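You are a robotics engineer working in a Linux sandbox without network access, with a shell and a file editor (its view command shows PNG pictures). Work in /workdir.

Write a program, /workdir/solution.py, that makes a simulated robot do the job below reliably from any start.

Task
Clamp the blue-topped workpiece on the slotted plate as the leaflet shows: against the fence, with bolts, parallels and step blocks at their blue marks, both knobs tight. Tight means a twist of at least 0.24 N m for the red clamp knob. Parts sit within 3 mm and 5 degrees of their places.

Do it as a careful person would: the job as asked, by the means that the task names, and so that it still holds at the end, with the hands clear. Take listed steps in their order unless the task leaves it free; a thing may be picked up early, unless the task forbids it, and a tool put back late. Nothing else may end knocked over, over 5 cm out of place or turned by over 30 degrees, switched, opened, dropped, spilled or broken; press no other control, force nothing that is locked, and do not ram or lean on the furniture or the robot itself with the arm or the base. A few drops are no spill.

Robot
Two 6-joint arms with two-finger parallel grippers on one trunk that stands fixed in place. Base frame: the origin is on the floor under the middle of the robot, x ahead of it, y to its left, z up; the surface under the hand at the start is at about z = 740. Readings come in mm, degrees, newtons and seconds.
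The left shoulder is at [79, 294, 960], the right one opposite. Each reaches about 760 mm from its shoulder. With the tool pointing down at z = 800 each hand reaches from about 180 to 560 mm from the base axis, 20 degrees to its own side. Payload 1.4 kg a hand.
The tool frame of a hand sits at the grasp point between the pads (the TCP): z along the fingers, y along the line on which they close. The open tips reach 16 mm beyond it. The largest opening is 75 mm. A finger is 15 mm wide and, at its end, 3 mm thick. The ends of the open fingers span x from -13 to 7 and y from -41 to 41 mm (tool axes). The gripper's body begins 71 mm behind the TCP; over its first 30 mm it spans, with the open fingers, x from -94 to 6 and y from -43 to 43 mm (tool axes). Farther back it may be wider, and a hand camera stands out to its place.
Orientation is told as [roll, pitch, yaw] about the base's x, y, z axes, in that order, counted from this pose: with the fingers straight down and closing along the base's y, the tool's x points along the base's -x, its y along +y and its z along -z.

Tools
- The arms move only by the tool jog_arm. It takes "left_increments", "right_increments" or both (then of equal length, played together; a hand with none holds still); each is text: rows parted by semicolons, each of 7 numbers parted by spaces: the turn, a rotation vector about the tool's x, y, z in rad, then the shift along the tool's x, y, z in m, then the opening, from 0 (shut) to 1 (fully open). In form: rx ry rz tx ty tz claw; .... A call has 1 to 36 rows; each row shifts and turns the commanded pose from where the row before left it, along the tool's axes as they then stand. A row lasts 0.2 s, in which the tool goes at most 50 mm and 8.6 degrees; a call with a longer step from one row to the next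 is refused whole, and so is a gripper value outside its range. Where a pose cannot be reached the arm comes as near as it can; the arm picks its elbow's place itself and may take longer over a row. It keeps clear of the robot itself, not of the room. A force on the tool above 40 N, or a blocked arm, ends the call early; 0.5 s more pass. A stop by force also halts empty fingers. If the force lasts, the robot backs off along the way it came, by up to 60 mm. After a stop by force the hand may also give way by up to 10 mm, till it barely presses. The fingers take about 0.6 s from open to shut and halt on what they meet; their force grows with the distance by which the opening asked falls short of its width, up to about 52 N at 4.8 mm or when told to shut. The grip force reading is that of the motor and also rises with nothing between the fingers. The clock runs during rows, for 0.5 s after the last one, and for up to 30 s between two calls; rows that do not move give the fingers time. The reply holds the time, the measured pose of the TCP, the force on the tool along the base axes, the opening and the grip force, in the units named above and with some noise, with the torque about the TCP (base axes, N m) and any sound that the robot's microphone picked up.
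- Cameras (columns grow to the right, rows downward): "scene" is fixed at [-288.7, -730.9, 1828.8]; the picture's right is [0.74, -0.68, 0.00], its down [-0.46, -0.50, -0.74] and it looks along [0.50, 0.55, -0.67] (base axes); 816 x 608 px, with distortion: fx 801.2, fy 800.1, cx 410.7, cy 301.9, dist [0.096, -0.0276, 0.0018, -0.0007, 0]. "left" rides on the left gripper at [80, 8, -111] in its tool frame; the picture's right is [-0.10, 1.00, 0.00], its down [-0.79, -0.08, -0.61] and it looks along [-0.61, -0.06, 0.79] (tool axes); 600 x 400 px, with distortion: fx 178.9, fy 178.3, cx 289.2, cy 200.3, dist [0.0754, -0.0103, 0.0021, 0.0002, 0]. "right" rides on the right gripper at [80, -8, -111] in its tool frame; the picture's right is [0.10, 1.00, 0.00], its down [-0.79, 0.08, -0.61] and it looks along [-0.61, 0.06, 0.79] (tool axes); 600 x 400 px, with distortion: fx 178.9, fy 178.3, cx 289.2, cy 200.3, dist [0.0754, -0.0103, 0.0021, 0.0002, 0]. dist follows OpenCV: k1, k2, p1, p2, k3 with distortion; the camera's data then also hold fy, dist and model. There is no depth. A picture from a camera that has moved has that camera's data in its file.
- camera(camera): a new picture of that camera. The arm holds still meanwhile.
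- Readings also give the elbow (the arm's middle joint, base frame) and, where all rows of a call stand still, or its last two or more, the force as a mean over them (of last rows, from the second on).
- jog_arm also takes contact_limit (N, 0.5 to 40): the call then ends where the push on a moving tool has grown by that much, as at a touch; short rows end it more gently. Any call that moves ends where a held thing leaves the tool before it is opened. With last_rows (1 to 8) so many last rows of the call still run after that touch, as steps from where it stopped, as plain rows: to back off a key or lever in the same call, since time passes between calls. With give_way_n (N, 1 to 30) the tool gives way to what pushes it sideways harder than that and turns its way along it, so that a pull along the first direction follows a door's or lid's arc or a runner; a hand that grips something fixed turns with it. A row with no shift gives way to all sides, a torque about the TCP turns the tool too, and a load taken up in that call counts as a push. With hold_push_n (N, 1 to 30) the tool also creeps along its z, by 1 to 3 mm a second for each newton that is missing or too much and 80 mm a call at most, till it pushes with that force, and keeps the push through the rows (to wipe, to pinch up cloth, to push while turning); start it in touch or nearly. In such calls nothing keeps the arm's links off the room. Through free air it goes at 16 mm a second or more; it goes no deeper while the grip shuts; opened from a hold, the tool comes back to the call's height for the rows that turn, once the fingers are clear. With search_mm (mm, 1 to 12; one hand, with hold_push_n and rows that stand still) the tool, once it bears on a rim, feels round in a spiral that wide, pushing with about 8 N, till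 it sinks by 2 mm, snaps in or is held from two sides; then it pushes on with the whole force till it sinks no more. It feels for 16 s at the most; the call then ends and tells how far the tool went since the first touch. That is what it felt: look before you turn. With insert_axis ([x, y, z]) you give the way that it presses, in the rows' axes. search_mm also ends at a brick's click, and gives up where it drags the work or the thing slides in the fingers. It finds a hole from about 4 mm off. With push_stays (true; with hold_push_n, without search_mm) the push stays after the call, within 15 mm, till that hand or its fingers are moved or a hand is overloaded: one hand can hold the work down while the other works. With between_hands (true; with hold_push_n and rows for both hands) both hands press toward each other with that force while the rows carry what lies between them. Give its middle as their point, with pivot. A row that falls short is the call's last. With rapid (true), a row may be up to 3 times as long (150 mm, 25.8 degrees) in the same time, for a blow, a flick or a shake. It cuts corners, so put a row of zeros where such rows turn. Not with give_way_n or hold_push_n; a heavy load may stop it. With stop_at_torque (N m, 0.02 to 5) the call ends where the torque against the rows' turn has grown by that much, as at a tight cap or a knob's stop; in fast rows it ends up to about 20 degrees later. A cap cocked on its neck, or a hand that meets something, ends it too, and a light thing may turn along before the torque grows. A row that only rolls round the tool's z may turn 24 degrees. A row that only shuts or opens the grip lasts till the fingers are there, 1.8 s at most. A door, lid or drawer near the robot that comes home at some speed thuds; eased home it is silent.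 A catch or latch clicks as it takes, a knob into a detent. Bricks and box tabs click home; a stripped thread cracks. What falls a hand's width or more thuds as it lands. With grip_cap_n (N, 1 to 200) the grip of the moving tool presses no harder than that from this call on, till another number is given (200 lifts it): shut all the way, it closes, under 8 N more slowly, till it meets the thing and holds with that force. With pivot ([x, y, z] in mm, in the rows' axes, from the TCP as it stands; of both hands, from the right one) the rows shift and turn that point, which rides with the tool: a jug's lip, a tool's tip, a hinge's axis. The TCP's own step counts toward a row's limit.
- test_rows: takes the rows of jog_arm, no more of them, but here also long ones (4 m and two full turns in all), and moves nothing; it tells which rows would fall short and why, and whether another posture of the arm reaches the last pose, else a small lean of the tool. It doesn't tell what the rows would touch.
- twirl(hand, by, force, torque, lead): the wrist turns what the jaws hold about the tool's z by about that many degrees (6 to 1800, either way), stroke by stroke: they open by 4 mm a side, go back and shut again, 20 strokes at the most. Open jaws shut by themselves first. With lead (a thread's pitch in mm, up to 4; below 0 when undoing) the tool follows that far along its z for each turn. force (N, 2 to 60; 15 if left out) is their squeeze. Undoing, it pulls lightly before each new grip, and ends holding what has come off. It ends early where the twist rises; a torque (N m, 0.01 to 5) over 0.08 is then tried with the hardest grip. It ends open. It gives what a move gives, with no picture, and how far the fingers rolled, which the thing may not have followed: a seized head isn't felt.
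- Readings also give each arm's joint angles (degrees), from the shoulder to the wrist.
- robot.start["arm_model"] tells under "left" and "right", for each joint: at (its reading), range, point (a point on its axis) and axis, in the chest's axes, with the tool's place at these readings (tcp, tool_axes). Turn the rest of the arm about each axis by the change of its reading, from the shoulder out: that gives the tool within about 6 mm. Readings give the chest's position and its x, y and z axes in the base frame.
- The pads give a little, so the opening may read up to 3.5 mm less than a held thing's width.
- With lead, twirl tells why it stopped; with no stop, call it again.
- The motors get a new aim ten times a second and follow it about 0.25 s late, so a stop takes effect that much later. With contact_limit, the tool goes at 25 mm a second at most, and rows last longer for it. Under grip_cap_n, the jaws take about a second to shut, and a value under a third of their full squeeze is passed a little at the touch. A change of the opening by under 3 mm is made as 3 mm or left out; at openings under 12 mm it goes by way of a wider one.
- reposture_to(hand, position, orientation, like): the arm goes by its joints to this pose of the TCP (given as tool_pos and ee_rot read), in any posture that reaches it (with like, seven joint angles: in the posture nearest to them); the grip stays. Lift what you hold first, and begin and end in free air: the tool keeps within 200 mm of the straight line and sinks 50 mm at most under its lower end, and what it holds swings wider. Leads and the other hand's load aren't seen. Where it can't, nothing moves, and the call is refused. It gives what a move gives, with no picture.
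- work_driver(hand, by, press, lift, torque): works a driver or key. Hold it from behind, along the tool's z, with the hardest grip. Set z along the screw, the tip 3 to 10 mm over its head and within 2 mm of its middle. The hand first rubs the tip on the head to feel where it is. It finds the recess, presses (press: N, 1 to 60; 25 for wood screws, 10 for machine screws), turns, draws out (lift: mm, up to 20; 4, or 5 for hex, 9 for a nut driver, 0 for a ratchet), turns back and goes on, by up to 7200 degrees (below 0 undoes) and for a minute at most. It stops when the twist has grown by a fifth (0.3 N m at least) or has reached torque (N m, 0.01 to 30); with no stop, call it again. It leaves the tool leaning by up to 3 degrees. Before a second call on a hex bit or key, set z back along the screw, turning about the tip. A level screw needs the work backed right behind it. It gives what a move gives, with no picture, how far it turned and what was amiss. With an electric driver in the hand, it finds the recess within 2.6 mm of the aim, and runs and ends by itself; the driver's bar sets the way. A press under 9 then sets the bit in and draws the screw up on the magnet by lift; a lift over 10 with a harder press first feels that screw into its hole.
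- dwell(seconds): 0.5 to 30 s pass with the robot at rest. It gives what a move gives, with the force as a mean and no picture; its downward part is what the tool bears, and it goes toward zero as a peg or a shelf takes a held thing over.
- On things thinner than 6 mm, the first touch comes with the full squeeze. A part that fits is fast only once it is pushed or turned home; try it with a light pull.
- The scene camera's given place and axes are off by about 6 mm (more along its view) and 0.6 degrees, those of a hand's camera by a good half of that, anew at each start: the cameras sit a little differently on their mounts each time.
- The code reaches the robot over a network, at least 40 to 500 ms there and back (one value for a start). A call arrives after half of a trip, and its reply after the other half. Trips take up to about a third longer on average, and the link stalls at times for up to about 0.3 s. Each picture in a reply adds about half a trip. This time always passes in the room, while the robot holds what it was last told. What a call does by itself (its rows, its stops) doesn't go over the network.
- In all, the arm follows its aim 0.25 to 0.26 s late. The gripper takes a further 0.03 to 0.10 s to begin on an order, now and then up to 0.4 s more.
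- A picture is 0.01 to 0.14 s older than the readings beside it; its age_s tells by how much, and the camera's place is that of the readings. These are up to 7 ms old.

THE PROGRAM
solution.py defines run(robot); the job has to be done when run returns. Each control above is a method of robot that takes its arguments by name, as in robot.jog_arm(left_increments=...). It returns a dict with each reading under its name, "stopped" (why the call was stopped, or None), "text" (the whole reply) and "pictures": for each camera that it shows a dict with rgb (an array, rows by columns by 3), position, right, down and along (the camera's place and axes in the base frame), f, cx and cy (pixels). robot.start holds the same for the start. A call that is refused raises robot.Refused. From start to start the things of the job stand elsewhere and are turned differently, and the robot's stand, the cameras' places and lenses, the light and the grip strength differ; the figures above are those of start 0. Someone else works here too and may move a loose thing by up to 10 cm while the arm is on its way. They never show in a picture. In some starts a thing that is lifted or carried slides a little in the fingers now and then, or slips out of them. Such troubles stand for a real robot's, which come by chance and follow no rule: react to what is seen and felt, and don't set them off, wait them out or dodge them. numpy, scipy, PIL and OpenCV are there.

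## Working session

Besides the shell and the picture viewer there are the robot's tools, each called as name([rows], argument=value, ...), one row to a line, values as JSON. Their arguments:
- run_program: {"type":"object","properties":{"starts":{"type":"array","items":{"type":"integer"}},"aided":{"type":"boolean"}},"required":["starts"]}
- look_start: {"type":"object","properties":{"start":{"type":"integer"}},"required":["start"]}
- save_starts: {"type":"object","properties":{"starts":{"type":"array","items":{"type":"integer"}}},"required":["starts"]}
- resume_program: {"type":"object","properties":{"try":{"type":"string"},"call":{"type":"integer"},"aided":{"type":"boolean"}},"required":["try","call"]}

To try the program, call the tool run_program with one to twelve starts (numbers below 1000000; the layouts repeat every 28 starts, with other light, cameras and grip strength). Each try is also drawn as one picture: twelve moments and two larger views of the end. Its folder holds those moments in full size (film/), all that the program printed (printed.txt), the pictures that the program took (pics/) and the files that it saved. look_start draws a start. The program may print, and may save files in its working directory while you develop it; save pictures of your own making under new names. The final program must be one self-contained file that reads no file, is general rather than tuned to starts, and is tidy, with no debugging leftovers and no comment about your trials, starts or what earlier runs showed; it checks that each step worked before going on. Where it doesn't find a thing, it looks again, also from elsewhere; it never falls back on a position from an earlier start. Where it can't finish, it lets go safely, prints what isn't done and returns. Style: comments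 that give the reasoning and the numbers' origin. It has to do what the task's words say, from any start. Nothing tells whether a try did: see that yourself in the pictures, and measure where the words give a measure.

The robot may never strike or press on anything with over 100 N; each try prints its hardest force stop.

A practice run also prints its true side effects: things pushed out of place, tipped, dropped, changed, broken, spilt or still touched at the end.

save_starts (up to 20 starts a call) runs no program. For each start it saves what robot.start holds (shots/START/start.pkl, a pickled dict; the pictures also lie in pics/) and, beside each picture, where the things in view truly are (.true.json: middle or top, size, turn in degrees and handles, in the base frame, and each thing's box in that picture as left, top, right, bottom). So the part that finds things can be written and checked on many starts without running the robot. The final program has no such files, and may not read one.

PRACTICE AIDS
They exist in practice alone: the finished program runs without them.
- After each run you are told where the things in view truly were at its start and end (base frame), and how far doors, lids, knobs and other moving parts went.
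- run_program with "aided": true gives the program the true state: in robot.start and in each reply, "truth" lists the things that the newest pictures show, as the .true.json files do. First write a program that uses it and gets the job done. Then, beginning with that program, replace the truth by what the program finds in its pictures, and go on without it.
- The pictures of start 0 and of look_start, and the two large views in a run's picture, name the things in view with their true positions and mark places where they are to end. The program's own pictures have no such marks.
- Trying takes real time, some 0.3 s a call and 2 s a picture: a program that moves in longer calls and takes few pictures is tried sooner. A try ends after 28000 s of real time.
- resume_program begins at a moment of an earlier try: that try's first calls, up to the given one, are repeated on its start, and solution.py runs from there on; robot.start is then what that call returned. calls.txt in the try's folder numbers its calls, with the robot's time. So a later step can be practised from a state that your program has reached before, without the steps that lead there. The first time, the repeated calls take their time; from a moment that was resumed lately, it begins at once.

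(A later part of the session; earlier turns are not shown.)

run_program(starts=[82,61,60,62,58,59,65,68,72,74,76,81], aided=true)

```text
start 82: the program ran to its end; ended at 2874 s after 1711 calls; force stops 0; side effects: none; picture: runs/039_start82/film.png
truly, at the start (base frame, mm): stop fence middle [537.0, -327.0, 759.0], turned 133.0 degrees; blue-topped workpiece middle [246.0, 261.0, 750.0], turned -112.0 degrees; slot bolt middle [454.0, -224.0, 787.0], turned -91.0 degrees; short parallel middle [218.0, 145.0, 748.0], turned -130.0 degrees; tall step block middle [477.0, 116.0, 762.0], turned -109.0 degrees; strap clamp middle [395.0, 243.0, 745.0], turned -90.0 degrees; thick washer middle [304.0, -221.0, 759.0], turned -91.0 degrees; slot bolt middle [452.0, -292.0, 787.0], turned -91.0 degrees; short parallel middle [315.0, 228.0, 748.0], turned -1.0 degrees; tall step block middle [500.0, 292.0, 762.0], turned -25.0 degrees; strap clamp middle [465.0, 193.0, 745.0], turned -86.0 degrees; thick washer middle [302.0, -289.0, 759.0], turned -91.0 degrees; red clamp knob middle [219.0, -153.0, 750.0], turned -18.0 degrees; red clamp knob middle [197.0, -381.0, 750.0], turned -36.0 degrees; clamping kit board middle [343.0, -255.0, 752.0], turned -91.0 degrees; bearing cap middle [280.0, -405.0, 746.0], turned 0.0 degrees
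truly, at the end (base frame, mm): stop fence middle [382.0, -10.0, 779.0], turned 90.0 degrees; blue-topped workpiece middle [350.0, -11.0, 796.0], turned 90.0 degrees; slot bolt middle [350.0, 33.0, 796.0], turned -95.0 degrees; short parallel middle [339.0, -30.0, 778.0], turned 90.0 degrees; tall step block middle [350.0, -88.0, 792.0], turned -90.0 degrees; strap clamp middle [350.0, 44.0, 811.0], turned 90.0 degrees; thick washer middle [350.0, -52.0, 818.0], turned -116.0 degrees; slot bolt middle [350.0, -51.0, 796.0], turned -95.0 degrees; short parallel middle [338.0, 10.0, 778.0], turned 90.0 degrees; tall step block middle [350.0, 69.0, 792.0], turned 89.0 degrees; strap clamp middle [350.0, -64.0, 811.0], turned -90.0 degrees; thick washer middle [350.0, 32.0, 818.0], turned -147.0 degrees; red clamp knob middle [350.0, -51.0, 830.0], turned 61.0 degrees; red clamp knob middle [350.0, 33.0, 830.0], turned 1.0 degrees; short gib strip middle [223.0, -536.0, 751.0], turned 0.0 degrees; long gib strip middle [273.0, -548.0, 751.0], turned 0.0 degrees
The workpiece is clamped.

start 61: the program ran to its end; ended at 481 s after 331 calls; force stops 0; side effects: none; picture: runs/039_start61/film.png
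truly, at the start (base frame, mm): stop fence middle [550.0, -355.0, 759.0], turned 161.0 degrees; blue-topped workpiece middle [354.0, 234.0, 750.0], turned 146.0 degrees; slot bolt middle [610.0, -238.0, 787.0], turned -90.0 degrees; short parallel middle [383.0, 123.0, 748.0], turned -63.0 degrees; tall step block middle [607.0, 135.0, 762.0], turned -7.0 degrees; strap clamp middle [537.0, 219.0, 745.0], turned -118.0 degrees; thick washer middle [460.0, -238.0, 759.0], turned -90.0 degrees; slot bolt middle [610.0, -306.0, 787.0], turned -90.0 degrees; short parallel middle [463.0, 219.0, 748.0], turned -20.0 degrees; tall step block middle [662.0, 191.0, 762.0], turned 60.0 degrees; strap clamp middle [602.0, 268.0, 745.0], turned -80.0 degrees; thick washer middle [460.0, -306.0, 759.0], turned -90.0 degrees; red clamp knob middle [358.0, -146.0, 750.0], turned -98.0 degrees; red clamp knob middle [378.0, -267.0, 758.0], turned 37.0 degrees; float bowl middle [260.0, 665.0, 766.0], turned 0.0 degrees; red sealing washer middle [330.0, 665.0, 758.0], turned 0.0 degrees
truly, at the end (base frame, mm): stop fence middle [550.0, -355.0, 759.0], turned 161.0 degrees; blue-topped workpiece middle [354.0, 234.0, 750.0], turned 146.0 degrees; slot bolt middle [500.0, 33.0, 795.0], turned -91.0 degrees; short parallel middle [383.0, 123.0, 748.0], turned -63.0 degrees; tall step block middle [607.0, 135.0, 762.0], turned -7.0 degrees; strap clamp middle [537.0, 219.0, 745.0], turned -118.0 degrees; thick washer middle [460.0, -238.0, 759.0], turned -90.0 degrees; slot bolt middle [535.0, -110.0, 774.0], turned 46.0 degrees; short parallel middle [463.0, 219.0, 748.0], turned -20.0 degrees; tall step block middle [662.0, 191.0, 762.0], turned 60.0 degrees; strap clamp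 middle [602.0, 268.0, 745.0], turned -80.0 degrees; thick washer middle [460.0, -306.0, 759.0], turned -90.0 degrees; red clamp knob middle [358.0, -146.0, 750.0], turned -98.0 degrees; red clamp knob middle [378.0, -267.0, 758.0], turned 37.0 degrees; short gib strip middle [373.0, -536.0, 751.0], turned 0.0 degrees; bearing cap middle [430.0, -405.0, 746.0], turned 0.0 degrees
Stopping: a bolt could not be put in its place.
Not done: bolt not placed, fence not placed, parallel not placed, parallel not placed, workpiece not placed, step block not placed, step block not placed, strap not placed, strap not placed, washer not placed, washer not placed, knob not placed, knob not placed.

start 60: the program ran to its end; ended at 3586 s after 2341 calls; force stops 0; side effects: none; picture: runs/039_start60/film.png
truly, at the start (base frame, mm): stop fence middle [506.0, -172.0, 767.0], turned 78.0 degrees; blue-topped workpiece middle [257.0, 184.0, 750.0], turned -82.0 degrees; slot bolt middle [539.0, -178.0, 787.0], turned -93.0 degrees; short parallel middle [284.0, 367.0, 748.0], turned -139.0 degrees; tall step block middle [517.0, 260.0, 762.0], turned 134.0 degrees; strap clamp middle [544.0, 348.0, 745.0], turned -100.0 degrees; thick washer middle [389.0, -170.0, 759.0], turned -93.0 degrees; slot bolt middle [535.0, -246.0, 787.0], turned -93.0 degrees; short parallel middle [481.0, 353.0, 748.0], turned 3.0 degrees; tall step block middle [701.0, 373.0, 762.0], turned -20.0 degrees; strap clamp middle [420.0, 315.0, 745.0], turned -91.0 degrees; thick washer middle [385.0, -238.0, 759.0], turned -93.0 degrees; red clamp knob middle [240.0, -55.0, 750.0], turned -57.0 degrees; red clamp knob middle [259.0, -245.0, 750.0], turned -137.0 degrees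; short gib strip middle [273.0, -436.0, 751.0], turned 0.0 degrees; long gib strip middle [323.0, -448.0, 751.0], turned 0.0 degrees
truly, at the end (base frame, mm): stop fence middle [432.0, 90.0, 779.0], turned 90.0 degrees; blue-topped workpiece middle [400.0, 89.0, 796.0], turned -90.0 degrees; slot bolt middle [400.0, 133.0, 796.0], turned 85.0 degrees; short parallel middle [388.0, 111.0, 778.0], turned 90.0 degrees; tall step block middle [399.0, 12.0, 792.0], turned -90.0 degrees; strap clamp middle [400.0, 143.0, 811.0], turned 89.0 degrees; thick washer middle [400.0, 46.0, 818.0], turned -24.0 degrees; slot bolt middle [400.0, 47.0, 796.0], turned -95.0 degrees; short parallel middle [389.0, 69.0, 778.0], turned -90.0 degrees; tall step block middle [400.0, 168.0, 792.0], turned -139.0 degrees; strap clamp middle [400.0, 36.0, 811.0], turned -91.0 degrees; thick washer middle [400.0, 133.0, 818.0], turned -139.0 degrees; red clamp knob middle [400.0, 47.0, 830.0], turned 96.0 degrees; red clamp knob middle [400.0, 133.0, 830.0], turned 40.0 degrees; short gib strip middle [273.0, -436.0, 751.0], turned 0.0 degrees; long gib strip middle [323.0, -448.0, 751.0], turned 0.0 degrees
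The workpiece is clamped.

start 62: the program ran to its end; ended at 2820 s after 1793 calls; force stops 0; side effects: none; picture: runs/039_start62/film.png
truly, at the start (base frame, mm): stop fence middle [509.0, -311.0, 767.0], turned -96.0 degrees; blue-topped workpiece middle [369.0, 172.0, 750.0], turned 22.0 degrees; slot bolt middle [618.0, -311.0, 787.0], turned -91.0 degrees; short parallel middle [450.0, 150.0, 748.0], turned -137.0 degrees; tall step block middle [641.0, 75.0, 762.0], turned 173.0 degrees; strap clamp middle [546.0, 270.0, 745.0], turned 89.0 degrees; thick washer middle [468.0, -308.0, 759.0], turned -91.0 degrees; slot bolt middle [617.0, -379.0, 787.0], turned -91.0 degrees; short parallel middle [584.0, 190.0, 748.0], turned -93.0 degrees; tall step block middle [733.0, 207.0, 762.0], turned 105.0 degrees; strap clamp middle [671.0, 172.0, 745.0], turned -113.0 degrees; thick washer middle [467.0, -376.0, 759.0], turned -91.0 degrees; red clamp knob middle [389.0, -242.0, 750.0], turned -172.0 degrees; red clamp knob middle [332.0, -334.0, 750.0], turned 177.0 degrees; float bowl middle [260.0, 615.0, 766.0], turned 0.0 degrees; red sealing washer middle [330.0, 615.0, 758.0], turned 0.0 degrees
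truly, at the end (base frame, mm): stop fence middle [532.0, -60.0, 779.0], turned -90.0 degrees; blue-topped workpiece middle [500.0, -61.0, 796.0], turned 90.0 degrees; slot bolt middle [500.0, -18.0, 796.0], turned -95.0 degrees; short parallel middle [489.0, -80.0, 778.0], turned -91.0 degrees; tall step block middle [500.0, -139.0, 792.0], turned -90.0 degrees; strap clamp middle [500.0, -6.0, 811.0], turned 90.0 degrees; thick washer middle [499.0, -102.0, 818.0], turned -104.0 degrees; slot bolt middle [500.0, -102.0, 796.0], turned -95.0 degrees; short parallel middle [489.0, -41.0, 778.0], turned -90.0 degrees; tall step block middle [500.0, 18.0, 792.0], turned 90.0 degrees; strap clamp middle [500.0, -115.0, 811.0], turned -89.0 degrees; thick washer middle [500.0, -18.0, 818.0], turned -88.0 degrees; red clamp knob middle [500.0, -102.0, 830.0], turned 55.0 degrees; red clamp knob middle [500.0, -18.0, 830.0], turned 49.0 degrees; short gib strip middle [373.0, -586.0, 751.0], turned 0.0 degrees; bearing cap middle [430.0, -455.0, 746.0], turned 0.0 degrees
The workpiece is clamped.

start 58: the program ran to its end; ended at 2048 s after 1492 calls; force stops 0; side effects: none; picture: runs/039_start58/film.png
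truly, at the start (base frame, mm): stop fence middle [494.0, -191.0, 769.0], turned -97.0 degrees; blue-topped workpiece middle [299.0, 210.0, 750.0], turned -100.0 degrees; slot bolt middle [567.0, -158.0, 787.0], turned -74.0 degrees; short parallel middle [378.0, 260.0, 748.0], turned -23.0 degrees; tall step block middle [597.0, 235.0, 762.0], turned -172.0 degrees; strap clamp middle [489.0, 231.0, 745.0], turned 179.0 degrees; thick washer middle [422.0, -198.0, 759.0], turned -74.0 degrees; slot bolt middle [585.0, -223.0, 787.0], turned -74.0 degrees; short parallel middle [483.0, 313.0, 748.0], turned 91.0 degrees; tall step block middle [649.0, 330.0, 762.0], turned -121.0 degrees; strap clamp middle [570.0, 319.0, 745.0], turned -136.0 degrees; thick washer middle [440.0, -264.0, 759.0], turned -74.0 degrees; red clamp knob middle [339.0, -68.0, 750.0], turned 119.0 degrees; red clamp knob middle [386.0, -243.0, 758.0], turned 121.0 degrees; short gib strip middle [323.0, -486.0, 751.0], turned 0.0 degrees; long gib strip middle [373.0, -498.0, 751.0], turned 0.0 degrees
truly, at the end (base frame, mm): stop fence middle [482.0, 40.0, 779.0], turned -90.0 degrees; blue-topped workpiece middle [450.0, 38.0, 796.0], turned -90.0 degrees; slot bolt middle [450.0, 84.0, 796.0], turned -95.0 degrees; short parallel middle [438.0, 19.0, 778.0], turned -90.0 degrees; tall step block middle [449.0, -38.0, 792.0], turned -89.0 degrees; strap clamp middle [451.0, -14.0, 811.0], turned -89.0 degrees; thick washer middle [450.0, -3.0, 818.0], turned -76.0 degrees; slot bolt middle [450.0, -3.0, 796.0], turned -95.0 degrees; short parallel middle [439.0, 60.0, 778.0], turned 90.0 degrees; tall step block middle [450.0, 118.0, 792.0], turned 90.0 degrees; strap clamp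 middle [450.0, 94.0, 811.0], turned 90.0 degrees; thick washer middle [450.0, 84.0, 818.0], turned -27.0 degrees; red clamp knob middle [450.0, -3.0, 830.0], turned -171.0 degrees; red clamp knob middle [450.0, 84.0, 830.0], turned 69.0 degrees; short gib strip middle [323.0, -486.0, 751.0], turned 0.0 degrees; long gib strip middle [373.0, -498.0, 751.0], turned 0.0 degrees
The workpiece is clamped.

start 59: the program ran to its end; ended at 2558 s after 1598 calls; force stops 0; side effects: none; picture: runs/039_start59/film.png
truly, at the start (base frame, mm): stop fence middle [531.0, -80.0, 759.0], turned 153.0 degrees; blue-topped workpiece middle [262.0, 272.0, 750.0], turned -30.0 degrees; slot bolt middle [517.0, -248.0, 787.0], turned -86.0 degrees; short parallel middle [275.0, 88.0, 748.0], turned -17.0 degrees; tall step block middle [497.0, 155.0, 762.0], turned 91.0 degrees; strap clamp middle [429.0, 250.0, 745.0], turned -95.0 degrees; thick washer middle [367.0, -257.0, 759.0], turned -86.0 degrees; slot bolt middle [521.0, -316.0, 787.0], turned -86.0 degrees; short parallel middle [353.0, 219.0, 748.0], turned -7.0 degrees; tall step block middle [645.0, 259.0, 762.0], turned -64.0 degrees; strap clamp middle [578.0, 231.0, 745.0], turned -60.0 degrees; thick washer middle [371.0, -325.0, 759.0], turned -86.0 degrees; red clamp knob middle [292.0, -193.0, 750.0], turned -67.0 degrees; red clamp knob middle [223.0, -346.0, 750.0], turned -57.0 degrees; clamping kit board middle [409.0, -289.0, 752.0], turned -86.0 degrees; bearing cap middle [330.0, -405.0, 746.0], turned 0.0 degrees
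truly, at the end (base frame, mm): stop fence middle [432.0, -10.0, 779.0], turned -91.0 degrees; blue-topped workpiece middle [400.0, -12.0, 796.0], turned -91.0 degrees; slot bolt middle [400.0, 34.0, 796.0], turned -95.0 degrees; short parallel middle [388.0, -30.0, 778.0], turned -91.0 degrees; tall step block middle [400.0, -88.0, 792.0], turned -90.0 degrees; strap clamp middle [400.0, -65.0, 811.0], turned -90.0 degrees; thick washer middle [400.0, -53.0, 818.0], turned 0.0 degrees; slot bolt middle [400.0, -53.0, 796.0], turned -95.0 degrees; short parallel middle [388.0, 10.0, 778.0], turned 91.0 degrees; tall step block middle [399.0, 68.0, 792.0], turned 90.0 degrees; strap clamp middle [400.0, 44.0, 811.0], turned 91.0 degrees; thick washer middle [400.0, 33.0, 818.0], turned 41.0 degrees; red clamp knob middle [400.0, -52.0, 830.0], turned 139.0 degrees; red clamp knob middle [400.0, 33.0, 830.0], turned -44.0 degrees; short gib strip middle [273.0, -536.0, 751.0], turned 0.0 degrees; bearing cap middle [330.0, -405.0, 746.0], turned 0.0 degrees
The workpiece is clamped.

start 65: the program ran to its end; ended at 2645 s after 1914 calls; force stops 3, the hardest at 40 N; side effects: none; picture: runs/039_start65/film.png
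truly, at the start (base frame, mm): stop fence middle [572.0, -158.0, 763.0], turned -94.0 degrees; blue-topped workpiece middle [356.0, 236.0, 750.0], turned 45.0 degrees; slot bolt middle [627.0, -173.0, 787.0], turned -86.0 degrees; short parallel middle [368.0, 141.0, 748.0], turned -33.0 degrees; tall step block middle [637.0, 155.0, 762.0], turned 150.0 degrees; strap clamp middle [532.0, 274.0, 745.0], turned -86.0 degrees; thick washer middle [477.0, -183.0, 759.0], turned -86.0 degrees; slot bolt middle [632.0, -241.0, 787.0], turned -86.0 degrees; short parallel middle [451.0, 246.0, 748.0], turned -83.0 degrees; tall step block middle [760.0, 321.0, 762.0], turned 55.0 degrees; strap clamp middle [612.0, 255.0, 745.0], turned 137.0 degrees; thick washer middle [482.0, -251.0, 759.0], turned -86.0 degrees; red clamp knob middle [351.0, -57.0, 750.0], turned -36.0 degrees; red clamp knob middle [327.0, -211.0, 750.0], turned 135.0 degrees; short gib strip middle [373.0, -486.0, 751.0], turned 0.0 degrees; long gib strip middle [423.0, -498.0, 751.0], turned 0.0 degrees
truly, at the end (base frame, mm): stop fence middle [532.0, 40.0, 779.0], turned 90.0 degrees; blue-topped workpiece middle [500.0, 38.0, 796.0], turned -89.0 degrees; slot bolt middle [500.0, 85.0, 796.0], turned -95.0 degrees; short parallel middle [489.0, 20.0, 778.0], turned -91.0 degrees; tall step block middle [499.0, -39.0, 792.0], turned -90.0 degrees; strap clamp middle [500.0, -16.0, 811.0], turned -90.0 degrees; thick washer middle [500.0, -3.0, 818.0], turned 121.0 degrees; slot bolt middle [500.0, -2.0, 796.0], turned -95.0 degrees; short parallel middle [489.0, 60.0, 778.0], turned -90.0 degrees; tall step block middle [499.0, 118.0, 792.0], turned 90.0 degrees; strap clamp middle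 [500.0, 93.0, 811.0], turned 89.0 degrees; thick washer middle [500.0, 84.0, 818.0], turned -24.0 degrees; red clamp knob middle [500.0, -2.0, 830.0], turned -4.0 degrees; red clamp knob middle [500.0, 85.0, 830.0], turned 52.0 degrees; short gib strip middle [373.0, -486.0, 751.0], turned 0.0 degrees; long gib strip middle [423.0, -498.0, 751.0], turned 0.0 degrees
The workpiece is clamped.

start 68: the program ran to its end; ended at 3828 s after 3007 calls; force stops 0; side effects: none; picture: runs/039_start68/film.png
truly, at the start (base frame, mm): stop fence middle [568.0, -364.0, 755.0], turned -96.0 degrees; blue-topped workpiece middle [362.0, 229.0, 750.0], turned -157.0 degrees; slot bolt middle [610.0, -288.0, 787.0], turned -90.0 degrees; short parallel middle [398.0, 135.0, 748.0], turned 131.0 degrees; tall step block middle [623.0, -26.0, 762.0], turned 97.0 degrees; strap clamp middle [500.0, 152.0, 745.0], turned 169.0 degrees; thick washer middle [460.0, -288.0, 759.0], turned -90.0 degrees; slot bolt middle [610.0, -356.0, 787.0], turned -90.0 degrees; short parallel middle [621.0, 98.0, 748.0], turned -75.0 degrees; tall step block middle [674.0, 197.0, 762.0], turned 140.0 degrees; strap clamp middle [602.0, 207.0, 745.0], turned -94.0 degrees; thick washer middle [460.0, -356.0, 759.0], turned -90.0 degrees; red clamp knob middle [402.0, -221.0, 750.0], turned -112.0 degrees; red clamp knob middle [362.0, -462.0, 750.0], turned 50.0 degrees; float bowl middle [260.0, 615.0, 766.0], turned 0.0 degrees; red sealing washer middle [330.0, 615.0, 758.0], turned 0.0 degrees
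truly, at the end (base frame, mm): stop fence middle [532.0, -60.0, 779.0], turned -89.0 degrees; blue-topped workpiece middle [500.0, -61.0, 796.0], turned -89.0 degrees; slot bolt middle [500.0, -17.0, 796.0], turned -95.0 degrees; short parallel middle [488.0, -39.0, 778.0], turned 90.0 degrees; tall step block middle [500.0, -139.0, 792.0], turned -90.0 degrees; strap clamp middle [501.0, -116.0, 811.0], turned -90.0 degrees; thick washer middle [501.0, -102.0, 818.0], turned -55.0 degrees; slot bolt middle [500.0, -102.0, 796.0], turned -95.0 degrees; short parallel middle [487.0, -80.0, 778.0], turned -90.0 degrees; tall step block middle [501.0, 19.0, 792.0], turned 89.0 degrees; strap clamp middle [500.0, -5.0, 811.0], turned 90.0 degrees; thick washer middle [500.0, -17.0, 818.0], turned -121.0 degrees; red clamp knob middle [500.0, -102.0, 830.0], turned 95.0 degrees; red clamp knob middle [500.0, -17.0, 830.0], turned -94.0 degrees; float bowl middle [260.0, 615.0, 766.0], turned 0.0 degrees; short gib strip middle [373.0, -586.0, 751.0], turned 0.0 degrees
The workpiece is clamped.

start 72: the program ran to its end; ended at 2875 s after 1796 calls; force stops 0; side effects: none; picture: runs/039_start72/film.png
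truly, at the start (base frame, mm): stop fence middle [524.0, -359.0, 759.0], turned 150.0 degrees; blue-topped workpiece middle [347.0, 264.0, 750.0], turned -87.0 degrees; slot bolt middle [605.0, -224.0, 787.0], turned -95.0 degrees; short parallel middle [388.0, 133.0, 748.0], turned -66.0 degrees; tall step block middle [617.0, 113.0, 762.0], turned 107.0 degrees; strap clamp middle [542.0, 223.0, 745.0], turned -90.0 degrees; thick washer middle [455.0, -211.0, 759.0], turned -95.0 degrees; slot bolt middle [599.0, -292.0, 787.0], turned -95.0 degrees; short parallel middle [454.0, 232.0, 748.0], turned -92.0 degrees; tall step block middle [711.0, 262.0, 762.0], turned 53.0 degrees; strap clamp middle [603.0, 226.0, 745.0], turned -88.0 degrees; thick washer middle [449.0, -279.0, 759.0], turned -95.0 degrees; red clamp knob middle [409.0, -225.0, 758.0], turned 114.0 degrees; red clamp knob middle [349.0, -413.0, 752.0], turned -19.0 degrees; float bowl middle [260.0, 665.0, 766.0], turned 0.0 degrees; red sealing washer middle [330.0, 665.0, 758.0], turned 0.0 degrees
truly, at the end (base frame, mm): stop fence middle [532.0, -10.0, 779.0], turned 90.0 degrees; blue-topped workpiece middle [500.0, -10.0, 796.0], turned -90.0 degrees; slot bolt middle [500.0, 33.0, 796.0], turned -95.0 degrees; short parallel middle [489.0, -30.0, 778.0], turned -91.0 degrees; tall step block middle [501.0, -87.0, 792.0], turned -90.0 degrees; strap clamp middle [500.0, -63.0, 811.0], turned -90.0 degrees; thick washer middle [500.0, -52.0, 818.0], turned -116.0 degrees; slot bolt middle [500.0, -52.0, 796.0], turned -95.0 degrees; short parallel middle [489.0, 9.0, 778.0], turned -90.0 degrees; tall step block middle [499.0, 68.0, 792.0], turned 90.0 degrees; strap clamp middle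 [500.0, 44.0, 811.0], turned 89.0 degrees; thick washer middle [500.0, 33.0, 818.0], turned -65.0 degrees; red clamp knob middle [500.0, -52.0, 830.0], turned -48.0 degrees; red clamp knob middle [500.0, 32.0, 830.0], turned 89.0 degrees; bearing cap middle [378.0, -441.0, 746.0], turned -33.0 degrees; short gib strip middle [373.0, -536.0, 751.0], turned 0.0 degrees
The workpiece is clamped.

start 74: the program ran to its end; ended at 2794 s after 1770 calls; force stops 0; side effects: none; picture: runs/039_start74/film.png
truly, at the start (base frame, mm): stop fence middle [515.0, -393.0, 769.0], turned -91.0 degrees; blue-topped workpiece middle [316.0, 221.0, 750.0], turned -37.0 degrees; slot bolt middle [591.0, -360.0, 787.0], turned -91.0 degrees; short parallel middle [384.0, 103.0, 748.0], turned 28.0 degrees; tall step block middle [573.0, -9.0, 762.0], turned 156.0 degrees; strap clamp middle [464.0, 223.0, 745.0], turned -104.0 degrees; thick washer middle [441.0, -357.0, 759.0], turned -91.0 degrees; slot bolt middle [589.0, -428.0, 787.0], turned -91.0 degrees; short parallel middle [461.0, 142.0, 748.0], turned -128.0 degrees; tall step block middle [631.0, 195.0, 762.0], turned 28.0 degrees; strap clamp middle [533.0, 113.0, 745.0], turned -117.0 degrees; thick washer middle [439.0, -425.0, 759.0], turned -91.0 degrees; red clamp knob middle [313.0, -251.0, 750.0], turned 174.0 degrees; red clamp knob middle [319.0, -445.0, 753.0], turned -101.0 degrees; red sealing washer middle [280.0, 565.0, 758.0], turned 0.0 degrees; knurled bowl nut middle [335.0, 565.0, 755.0], turned 0.0 degrees
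truly, at the end (base frame, mm): stop fence middle [482.0, -110.0, 779.0], turned -91.0 degrees; blue-topped workpiece middle [450.0, -110.0, 796.0], turned -90.0 degrees; slot bolt middle [450.0, -67.0, 796.0], turned -95.0 degrees; short parallel middle [438.0, -131.0, 778.0], turned -90.0 degrees; tall step block middle [449.0, -188.0, 792.0], turned -90.0 degrees; strap clamp middle [450.0, -55.0, 811.0], turned 88.0 degrees; thick washer middle [449.0, -153.0, 818.0], turned 82.0 degrees; slot bolt middle [450.0, -153.0, 796.0], turned -95.0 degrees; short parallel middle [437.0, -90.0, 778.0], turned -90.0 degrees; tall step block middle [449.0, -31.0, 792.0], turned 90.0 degrees; strap clamp middle [450.0, -164.0, 811.0], turned -90.0 degrees; thick washer middle [450.0, -66.0, 818.0], turned 20.0 degrees; red clamp knob middle [450.0, -153.0, 830.0], turned 160.0 degrees; red clamp knob middle [450.0, -67.0, 830.0], turned -85.0 degrees; carburetor parts board middle [265.0, 565.0, 752.0], turned 0.0 degrees; bearing cap middle [380.0, -505.0, 746.0], turned 0.0 degrees
The workpiece is clamped.

start 76: the program ran to its end; ended at 2591 s after 1428 calls; force stops 0; side effects: none; picture: runs/039_start76/film.png
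truly, at the start (base frame, mm): stop fence middle [406.0, -446.0, 759.0], turned -12.0 degrees; blue-topped workpiece middle [204.0, 15.0, 750.0], turned 166.0 degrees; slot bolt middle [477.0, -322.0, 787.0], turned -89.0 degrees; short parallel middle [285.0, 124.0, 748.0], turned 140.0 degrees; tall step block middle [473.0, -20.0, 762.0], turned -17.0 degrees; strap clamp middle [390.0, 182.0, 745.0], turned -92.0 degrees; thick washer middle [327.0, -326.0, 759.0], turned -89.0 degrees; slot bolt middle [479.0, -390.0, 787.0], turned -89.0 degrees; short parallel middle [406.0, 124.0, 748.0], turned 93.0 degrees; tall step block middle [557.0, 180.0, 762.0], turned -92.0 degrees; strap clamp middle [500.0, 87.0, 745.0], turned -79.0 degrees; thick washer middle [329.0, -394.0, 759.0], turned -89.0 degrees; red clamp knob middle [251.0, -380.0, 758.0], turned 138.0 degrees; red clamp knob middle [277.0, -479.0, 752.0], turned -94.0 degrees; clamping kit board middle [368.0, -359.0, 752.0], turned -89.0 degrees; knurled bowl nut middle [235.0, 565.0, 755.0], turned 0.0 degrees
truly, at the end (base frame, mm): stop fence middle [382.0, -110.0, 779.0], turned 90.0 degrees; blue-topped workpiece middle [350.0, -111.0, 796.0], turned -90.0 degrees; slot bolt middle [350.0, -66.0, 796.0], turned -95.0 degrees; short parallel middle [338.0, -130.0, 778.0], turned -91.0 degrees; tall step block middle [350.0, -189.0, 792.0], turned -90.0 degrees; strap clamp middle [349.0, -55.0, 811.0], turned 89.0 degrees; thick washer middle [349.0, -153.0, 818.0], turned 32.0 degrees; slot bolt middle [350.0, -153.0, 796.0], turned -95.0 degrees; short parallel middle [338.0, -92.0, 778.0], turned 90.0 degrees; tall step block middle [349.0, -31.0, 792.0], turned 89.0 degrees; strap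 clamp middle [349.0, -165.0, 811.0], turned -91.0 degrees; thick washer middle [350.0, -66.0, 818.0], turned -13.0 degrees; red clamp knob middle [350.0, -153.0, 830.0], turned 155.0 degrees; red clamp knob middle [350.0, -66.0, 830.0], turned 9.0 degrees; bearing cap middle [253.0, -495.0, 746.0], turned -11.0 degrees; knurled bowl nut middle [235.0, 565.0, 755.0], turned 0.0 degrees
The workpiece is clamped.

start 81: the program ran to its end; ended at 2945 s after 2189 calls; force stops 0; side effects: none; picture: runs/039_start81/film.png
truly, at the start (base frame, mm): stop fence middle [649.0, -379.0, 761.0], turned 136.0 degrees; blue-topped workpiece middle [386.0, 238.0, 750.0], turned 173.0 degrees; slot bolt middle [685.0, -319.0, 787.0], turned -88.0 degrees; short parallel middle [354.0, 42.0, 748.0], turned 159.0 degrees; tall step block middle [643.0, -61.0, 762.0], turned -21.0 degrees; strap clamp middle [522.0, 152.0, 745.0], turned -18.0 degrees; thick washer middle [535.0, -326.0, 759.0], turned -88.0 degrees; slot bolt middle [688.0, -387.0, 787.0], turned -88.0 degrees; short parallel middle [476.0, 239.0, 748.0], turned 176.0 degrees; tall step block middle [651.0, 169.0, 762.0], turned -34.0 degrees; strap clamp middle [582.0, 232.0, 745.0], turned -83.0 degrees; thick washer middle [538.0, -394.0, 759.0], turned -88.0 degrees; red clamp knob middle [382.0, -233.0, 750.0], turned -144.0 degrees; red clamp knob middle [391.0, -292.0, 750.0], turned 7.0 degrees; short gib strip middle [373.0, -586.0, 751.0], turned 0.0 degrees; long gib strip middle [423.0, -598.0, 751.0], turned 0.0 degrees
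truly, at the end (base frame, mm): stop fence middle [532.0, -60.0, 779.0], turned 89.0 degrees; blue-topped workpiece middle [500.0, -61.0, 796.0], turned 90.0 degrees; slot bolt middle [500.0, -18.0, 796.0], turned -95.0 degrees; short parallel middle [489.0, -80.0, 778.0], turned 90.0 degrees; tall step block middle [501.0, -138.0, 792.0], turned -89.0 degrees; strap clamp middle [499.0, -114.0, 811.0], turned -89.0 degrees; thick washer middle [499.0, -103.0, 818.0], turned 20.0 degrees; slot bolt middle [500.0, -103.0, 796.0], turned -95.0 degrees; short parallel middle [488.0, -40.0, 778.0], turned 90.0 degrees; tall step block middle [500.0, 19.0, 792.0], turned 90.0 degrees; strap clamp middle [499.0, -5.0, 811.0], turned 90.0 degrees; thick washer middle [499.0, -18.0, 818.0], turned -100.0 degrees; red clamp knob middle [500.0, -103.0, 830.0], turned 128.0 degrees; red clamp knob middle [500.0, -18.0, 830.0], turned -33.0 degrees; float bowl middle [260.0, 615.0, 766.0], turned 0.0 degrees; red sealing washer middle [330.0, 615.0, 758.0], turned 0.0 degrees
The workpiece is clamped.
```

```bash
cd /workdir && for s in 82 61 60 62 58 59 65 68 72 74 76 81; do echo "== $s"; grep -E "^PRINT|^Traceback|HALT" runs/039_start$s/dbg.txt | cut -c1-230 | sed 's/PRINT Mishap: //'; done; grep -n "def step_block" -A22 src/35_parts.py
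```

```text
== 82
  !! HALT the right arm was stopped (out of reach) [ 64.31  50.69  78.71  45.32  65.81 -72.51] ["right hand out of reach, approached as far as the arm can: row 2 (row 2: the arm would meet the robot's body; short by 4.0 mm and 0.0
the right arm was stopped (out of reach). t=495
a knob is 1.9 mm off its place. t=1990
a knob is not where it was expected. t=2294
PRINT The workpiece is clamped. t=2874
== 61
a bolt sticks in the slot. t=319
a bolt is not where it was expected. t=336
a bolt is not where it was expected. t=352
a bolt is not where it was expected. t=368
a bolt is not where it was expected. t=386
a bolt is not where it was expected. t=403
a bolt is not where it was expected. t=421
a bolt is not where it was expected. t=436
a bolt is not where it was expected. t=454
a bolt is not where it was expected. t=472
PRINT Stopping: a bolt could not be put in its place. t=472
PRINT Not done: bolt not placed, fence not placed, parallel not placed, parallel not placed, workpiece not placed, step block not placed, step block not placed, strap not placed, strap not placed, washer not placed, washer not pla
== 60
a bolt would not enter the slot. t=292
a bolt sticks in the slot. t=472
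a step block was not found. t=1269
the fingers missed a step block. t=1576
a step block was not found. t=1782
  !! HALT the left arm was stopped (stopped in row 6 (left hand): the held thing left the tool; the commanded pose is now the measured one) [-18.17  70.67  46.79  19.    39.29 -36.41] ["left joints allow a turn about the tool's z 
the left arm was stopped (stopped in row 6 (left hand): the held thing left the tool; the commanded pose is now the measured one). t=1985
  !! HALT the left arm was stopped (stopped in row 9 (left hand): the held thing left the tool; the commanded pose is now the measured one) [  2.09  28.79 110.81  38.72  87.59 -83.98] ["left joints allow a turn about the tool's z 
the left arm was stopped (stopped in row 9 (left hand): the held thing left the tool; the commanded pose is now the measured one). t=2256
PRINT The workpiece is clamped. t=3586
== 62
a parallel is 1.8 mm off its place. t=520
a parallel is 1.8 mm off its place. t=649
a workpiece is 2.0 mm off its place. t=780
a step block is 1.7 mm off its place. t=1085
a step block is 2.5 mm off its place. t=1137
PRINT The workpiece is clamped. t=2820
== 58
a bolt does not sit in the fingers as it should. t=167
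PRINT The workpiece is clamped. t=2048
== 59
a bolt sticks in the slot. t=181
a knob is 1.9 mm off its place. t=2307
PRINT The workpiece is clamped. t=2558
== 65
a parallel is 2.1 mm off its place. t=653
  !! HALT the left arm was stopped (stopped in row 12 (left hand): the force on the tool passed its limit at 40 N (the readings are from after the stop); the commanded pose is now the measured one) [-12.71  86.22  27.82  17.32  48
the left arm was stopped (stopped in row 12 (left hand): the force on the tool passed its limit at 40 N (the readings are from after the stop); the commanded pose is now the measured one). t=1064
  !! HALT the left arm was stopped (stopped in row 1 (left hand): the force on the tool passed its limit at 40 N (the readings are from after the stop); the commanded pose is now the measured one) [-12.65  85.38  28.98  14.18  48.
the left arm was stopped (stopped in row 1 (left hand): the force on the tool passed its limit at 40 N (the readings are from after the stop); the commanded pose is now the measured one). t=1097
  !! HALT the left arm was stopped (stopped in row 2 (left hand): the force on the tool passed its limit at 40 N (the readings are from after the stop); the commanded pose is now the measured one) [-12.52  85.18  27.28  16.89  48.
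the left arm was stopped (stopped in row 2 (left hand): the force on the tool passed its limit at 40 N (the readings are from after the stop); the commanded pose is now the measured one). t=1117
the fingers missed a step block. t=1156
a step block does not show in its place. t=1229
a washer is not where it was expected. t=1572
PRINT The workpiece is clamped. t=2645
== 68
a bolt would not enter the slot. t=242
a bolt would not enter the slot. t=382
a bolt would not enter the slot. t=514
a bolt would not enter the slot. t=661
a bolt would not enter the slot. t=817
a bolt would not enter the slot. t=1057
a bolt sticks in the slot. t=1218
a step block is 3.0 mm off its place. t=1792
a step block is 3.2 mm off its place. t=1852
a washer would not go in. t=2465
a knob is 2.4 mm off its place. t=3104
PRINT The workpiece is clamped. t=3828
== 72
a bolt would not enter the slot. t=265
  !! HALT the left arm fell short of its aim [ 35.62  50.71  58.9   62.7  109.9   35.41] ["left joints allow a turn about the tool's z of: [160.0, -80.0]"]
the left arm fell short of its aim. t=785
the fingers did not get down round a knob. t=2268
PRINT The workpiece is clamped. t=2875
== 74
PRINT The workpiece is clamped. t=2794
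== 76
PRINT The workpiece is clamped. t=2591
== 81
a bolt would not enter the slot. t=322
a parallel met something before it was down. t=766
  !! HALT the right arm was stopped (stopped in row 6 (right hand): the held thing left the tool; the commanded pose is now the measured one) [ 17.1   46.52  71.89  21.88  70.21 -19.71] ["right joints allow a turn about the tool's
the right arm was stopped (stopped in row 6 (right hand): the held thing left the tool; the commanded pose is now the measured one). t=975
PRINT The workpiece is clamped. t=2945
169:def step_block():
170-    steps = [(9 * i - 22.5, 22.5, 9 * i, 9 * i + 9) for i in range(5)]
171-    slabs = [box(x0, x1, -12.5, 12.5, z0, z1) for x0, x1, z0, z1 in steps]
172-    lengthwise = [Pinch(shift((x0 + x1) / 2) @ ACROSS_X, x1 - x0, (-12.5, 12.5, z0, z1))
173-                  for x0, x1, z0, z1 in steps[2:]]
174-    # Lying on its back, the block has the same shape as standing.
175-    on_back = shift(z=22.5) @ twist(np.r_[0, 0, 0, unit(np.array([1, 0, -1])) * 180]) @ shift(z=-22.5)
176-    return Kind("step block", Solid(*slabs), black, slabs, np.array([np.eye(4), on_back]),
177-                [turn(X, 90), turn(Y, -135)], [Pinch(ACROSS_Y, 25, *steps), *lengthwise],
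178-                faces=unit(np.array([(-1, 0, 1), (0, 1, 0), (0, -1, 0)])))
179-
180-
181-def strap():
182-    nose = np.vstack([box(-35, -21, -12, 12, 0, 5), box(-27, -21, -12, 12, 10, 10)])
183-    pieces = [nose, box(5, 35, -12, 12, 0, 10), box(-21, 5, 4.75, 12, 0, 10),
184-              box(-21, 5, -12, -4.75, 0, 10)]
185-    return Kind("strap", Solid(*pieces), black, pieces, turns(1),
186-                [turn(X, 180), turn(X, 90), turn(X, -90), turn(Y, 90)],
187-                [Pinch(ACROSS_Y, 24, (-30, 35, 0, 10)), Pinch(ACROSS_X, 70, (-12, 12, 0, 5)),
188-                 Pinch(shift(z=5) @ ACROSS_Z, 10, (5, 35, -12, 12))])
189-
190-
191-def fence():
```

```bash
cd /workdir && awk '/STEP bolt -1/{f=1} f' runs/039_start61/dbg.txt | grep -vE "^     (load|grip|sight)|^    snap|   wind" | head -60 | cut -c1-220
```

```text
STEP bolt -1
   sightings bolt [51, 52] 0.81+0.50 [ 115. -296.   19.] | 0.44+0.19 [ 138. -329.  -17.] | 0.25+0.11 [ 117. -332.  -13.] | 0.21+0.10 [  89. -284.  -15.]
   sightings strap [51, 52] 0.22+0.27 [ 126. -314.  -15.]
   sightings step block [51, 52] 0.21+0.19 [ 124. -315.   -4.]
  inspect bolt (115.3 -295.9 -22.0 yaw 105.3 tilt 0.2) err [5.3 0.2 0. ] yaw 15 cpu 47
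 pick bolt right cost 2.0 w 8 tilt 22 q [ -2.  56.  66.  30.  82. -16.] hold [   8.    0.   36. -115. -115.   23.] to (0.0 -43.0 -13.5 yaw 90.0 tilt 0.0)
   track bolt (110.7 -296.3 -22.1 yaw 105.3 tilt 0.2) moved [ 0.8  4.5 -0.2 -0.  -0.  -0. ] err [ 0.7 -0.2 -0.1] yaw 15
   track bolt (111.6 -296.4 -22.2 yaw 105.4 tilt 0.2) moved [-0.3 -0.8 -0.  -0.  -0.   0.2] err [ 1.6 -0.3 -0.2] yaw 15
     settle 1 [-1.23  0.19 -1.98 -0.01  0.68  0.32] ()
     settle 3 [ 1.21  0.21  0.06 -0.06  0.09  0.07] ()
   see_load  (109.8 -296.6 29.6 yaw 105.1 tilt 0.3) err [ 1.  -0.6  0.6] yaw 15
   see_load  (1.4 -120.6 14.6 yaw 89.6 tilt 0.6) err [ 1.1  0.1 -0.4] yaw 16 T1
  push short [2.8 1.  3.5] (-2.8 -119.0 -11.0 yaw 89.7 tilt 0.5)
   see_load  (-2.8 -115.8 -11.6 yaw 89.8 tilt 0.1) err [ 1.2  0.3 -0.6] yaw 15
     settle 7 [-0.23 -0.16 -0.09  0.23  0.29 -0.31] ()
   see_load  (0.5 -114.2 -10.1 yaw 90.4 tilt 0.7) err [ 1.1 -0.2 -0.1] yaw 15 T1
     settle 1 [ 0.48 -0.15  0.23  0.27  0.17 -0.41] ()
   see_load  (0.5 -114.2 -10.1 yaw 90.4 tilt 0.7) err [ 1.1 -0.2 -0.1] yaw 15 T1
     settle 1 [ 0.16 -0.29  1.24  0.33  0.2  -0.7 ] ()
  approach ->-0.6 (1.5 -113.7 -14.1 yaw 90.7 tilt 0.6) F [-2.8, -1.3, 2.7]
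  feel_load (-1.1 -114.4 -13.4 yaw 90.5 tilt 0.6) err [-0.4 -0.3  0.6] yaw 15 T1
  touch_down off 1.1 (-1.1 -114.4 -13.4 yaw 90.5 tilt 0.6) aim (0.0 -114.8 -13.5 yaw 90.0 tilt 0.0)
  push short [-1.4  9.  -3.1] (1.4 -110.0 -12.4 yaw 89.4 tilt 1.2)
PRINT Mishap: a bolt sticks in the slot. t=319
  review bolt (-0.4 -103.6 -13.5 yaw 90.0 tilt 0.0) err [-35.4  -3.6  21.5] yaw 44 T78
 pick bolt right cost 1.4 w 8 tilt 8 q [23. 52. 71. 44. 91. 22.] hold [   4.    0.   32. -123. -123.    8.] to (-0.4 -103.6 -13.5 yaw 90.0 tilt 0.0)
PRINT Mishap: a bolt is not where it was expected. t=336
  review bolt (-1.1 -102.2 -13.5 yaw 90.1 tilt 0.0) err [-36.1  -2.2  21.5] yaw 44 T78
 pick bolt right cost 1.4 w 8 tilt 7 q [23. 52. 71. 44. 91. 22.] hold [   4.    0.   32. -123. -123.    8.] to (-1.1 -102.2 -13.5 yaw 90.1 tilt 0.0)
PRINT Mishap: a bolt is not where it was expected. t=352
  review bolt (-2.1 -103.7 -13.5 yaw 89.9 tilt 0.0) err [-37.1  -3.7  21.5] yaw 44 T78
 pick bolt right cost 1.3 w 8 tilt 7 q [23. 52. 72. 44. 91. 22.] hold [   4.    0.   32. -123. -123.    8.] to (-2.1 -103.7 -13.5 yaw 89.9 tilt 0.0)
PRINT Mishap: a bolt is not where it was expected. t=368
  review bolt (-0.5 -102.8 -13.5 yaw 90.0 tilt 0.1) err [-35.4  -2.8  21.5] yaw 44 T78
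 pick bolt right cost 1.4 w 8 tilt 7 q [23. 52. 71. 44. 91. 22.] hold [   4.    0.   32. -123. -123.    8.] to (-0.5 -102.8 -13.5 yaw 90.0 tilt 0.1)
   track bolt (-1.6 -99.2 -13.5 yaw 90.0 tilt 0.1) moved [ 3.5  1.1 -0.  -0.  -0.   0. ] err [-36.5   0.8  21.5] yaw 44 T78
PRINT Mishap: a bolt is not where it was expected. t=386
  review bolt (-0.4 -93.3 -13.5 yaw 89.8 tilt 0.2) err [-35.3   6.7  21.5] yaw 44 T78
 pick bolt right cost 1.4 w 8 tilt 7 q [24. 53. 69. 45. 91. 24.] hold [   4.    0.   32. -123. -123.    8.] to (-0.4 -93.3 -13.5 yaw 89.8 tilt 0.2)
PRINT Mishap: a bolt is not where it was expected. t=403
  review bolt (-0.0 -92.1 -13.5 yaw 89.8 tilt 0.2) err [-34.9   7.9  21.5] yaw 44 T78
 pick bolt right cost 1.4 w 8 tilt 7 q [24. 54. 68. 45. 91. 24.] hold [   4.    0.   32. -123. -123.    8.] to (-0.0 -92.1 -13.5 yaw 89.8 tilt 0.2)
PRINT Mishap: a bolt is not where it was expected. t=421
  review bolt (-1.3 -93.0 -13.5 yaw 89.9 tilt 0.2) err [-36.1   7.   21.5] yaw 44 T78
 pick bolt right cost 1.4 w 8 tilt 7 q [24. 53. 69. 45. 91. 24.] hold [   4.    0.   32. -123. -123.    8.] to (-1.3 -93.0 -13.5 yaw 89.9 tilt 0.2)
PRINT Mishap: a bolt is not where it was expected. t=436
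  review bolt (-0.6 -92.2 -13.5 yaw 89.9 tilt 0.2) err [-35.5   7.8  21.5] yaw 44 T78
 pick bolt right cost 1.4 w 8 tilt 7 q [24. 54. 69. 45. 91. 24.] hold [   4.    0.   32. -123. -123.    8.] to (-0.6 -92.2 -13.5 yaw 89.9 tilt 0.2)
PRINT Mishap: a bolt is not where it was expected. t=454
  review bolt (0.1 -91.0 -13.5 yaw 90.1 tilt 0.3) err [-34.7   9.1  21.5] yaw 44 T78
 pick bolt right cost 1.4 w 8 tilt 7 q [24. 54. 68. 46. 91. 24.] hold [   4.    0.   32. -123. -123.    8.] to (0.1 -91.0 -13.5 yaw 90.1 tilt 0.3)
PRINT Mishap: a bolt is not where it was expected. t=472
PRINT Stopping: a bolt could not be put in its place. t=472
PRINT Not done: bolt not placed, fence not placed, parallel not placed, parallel not placed, workpiece not placed, step block not placed, step block not placed, strap not placed, strap not placed, washer not placed, wash
```

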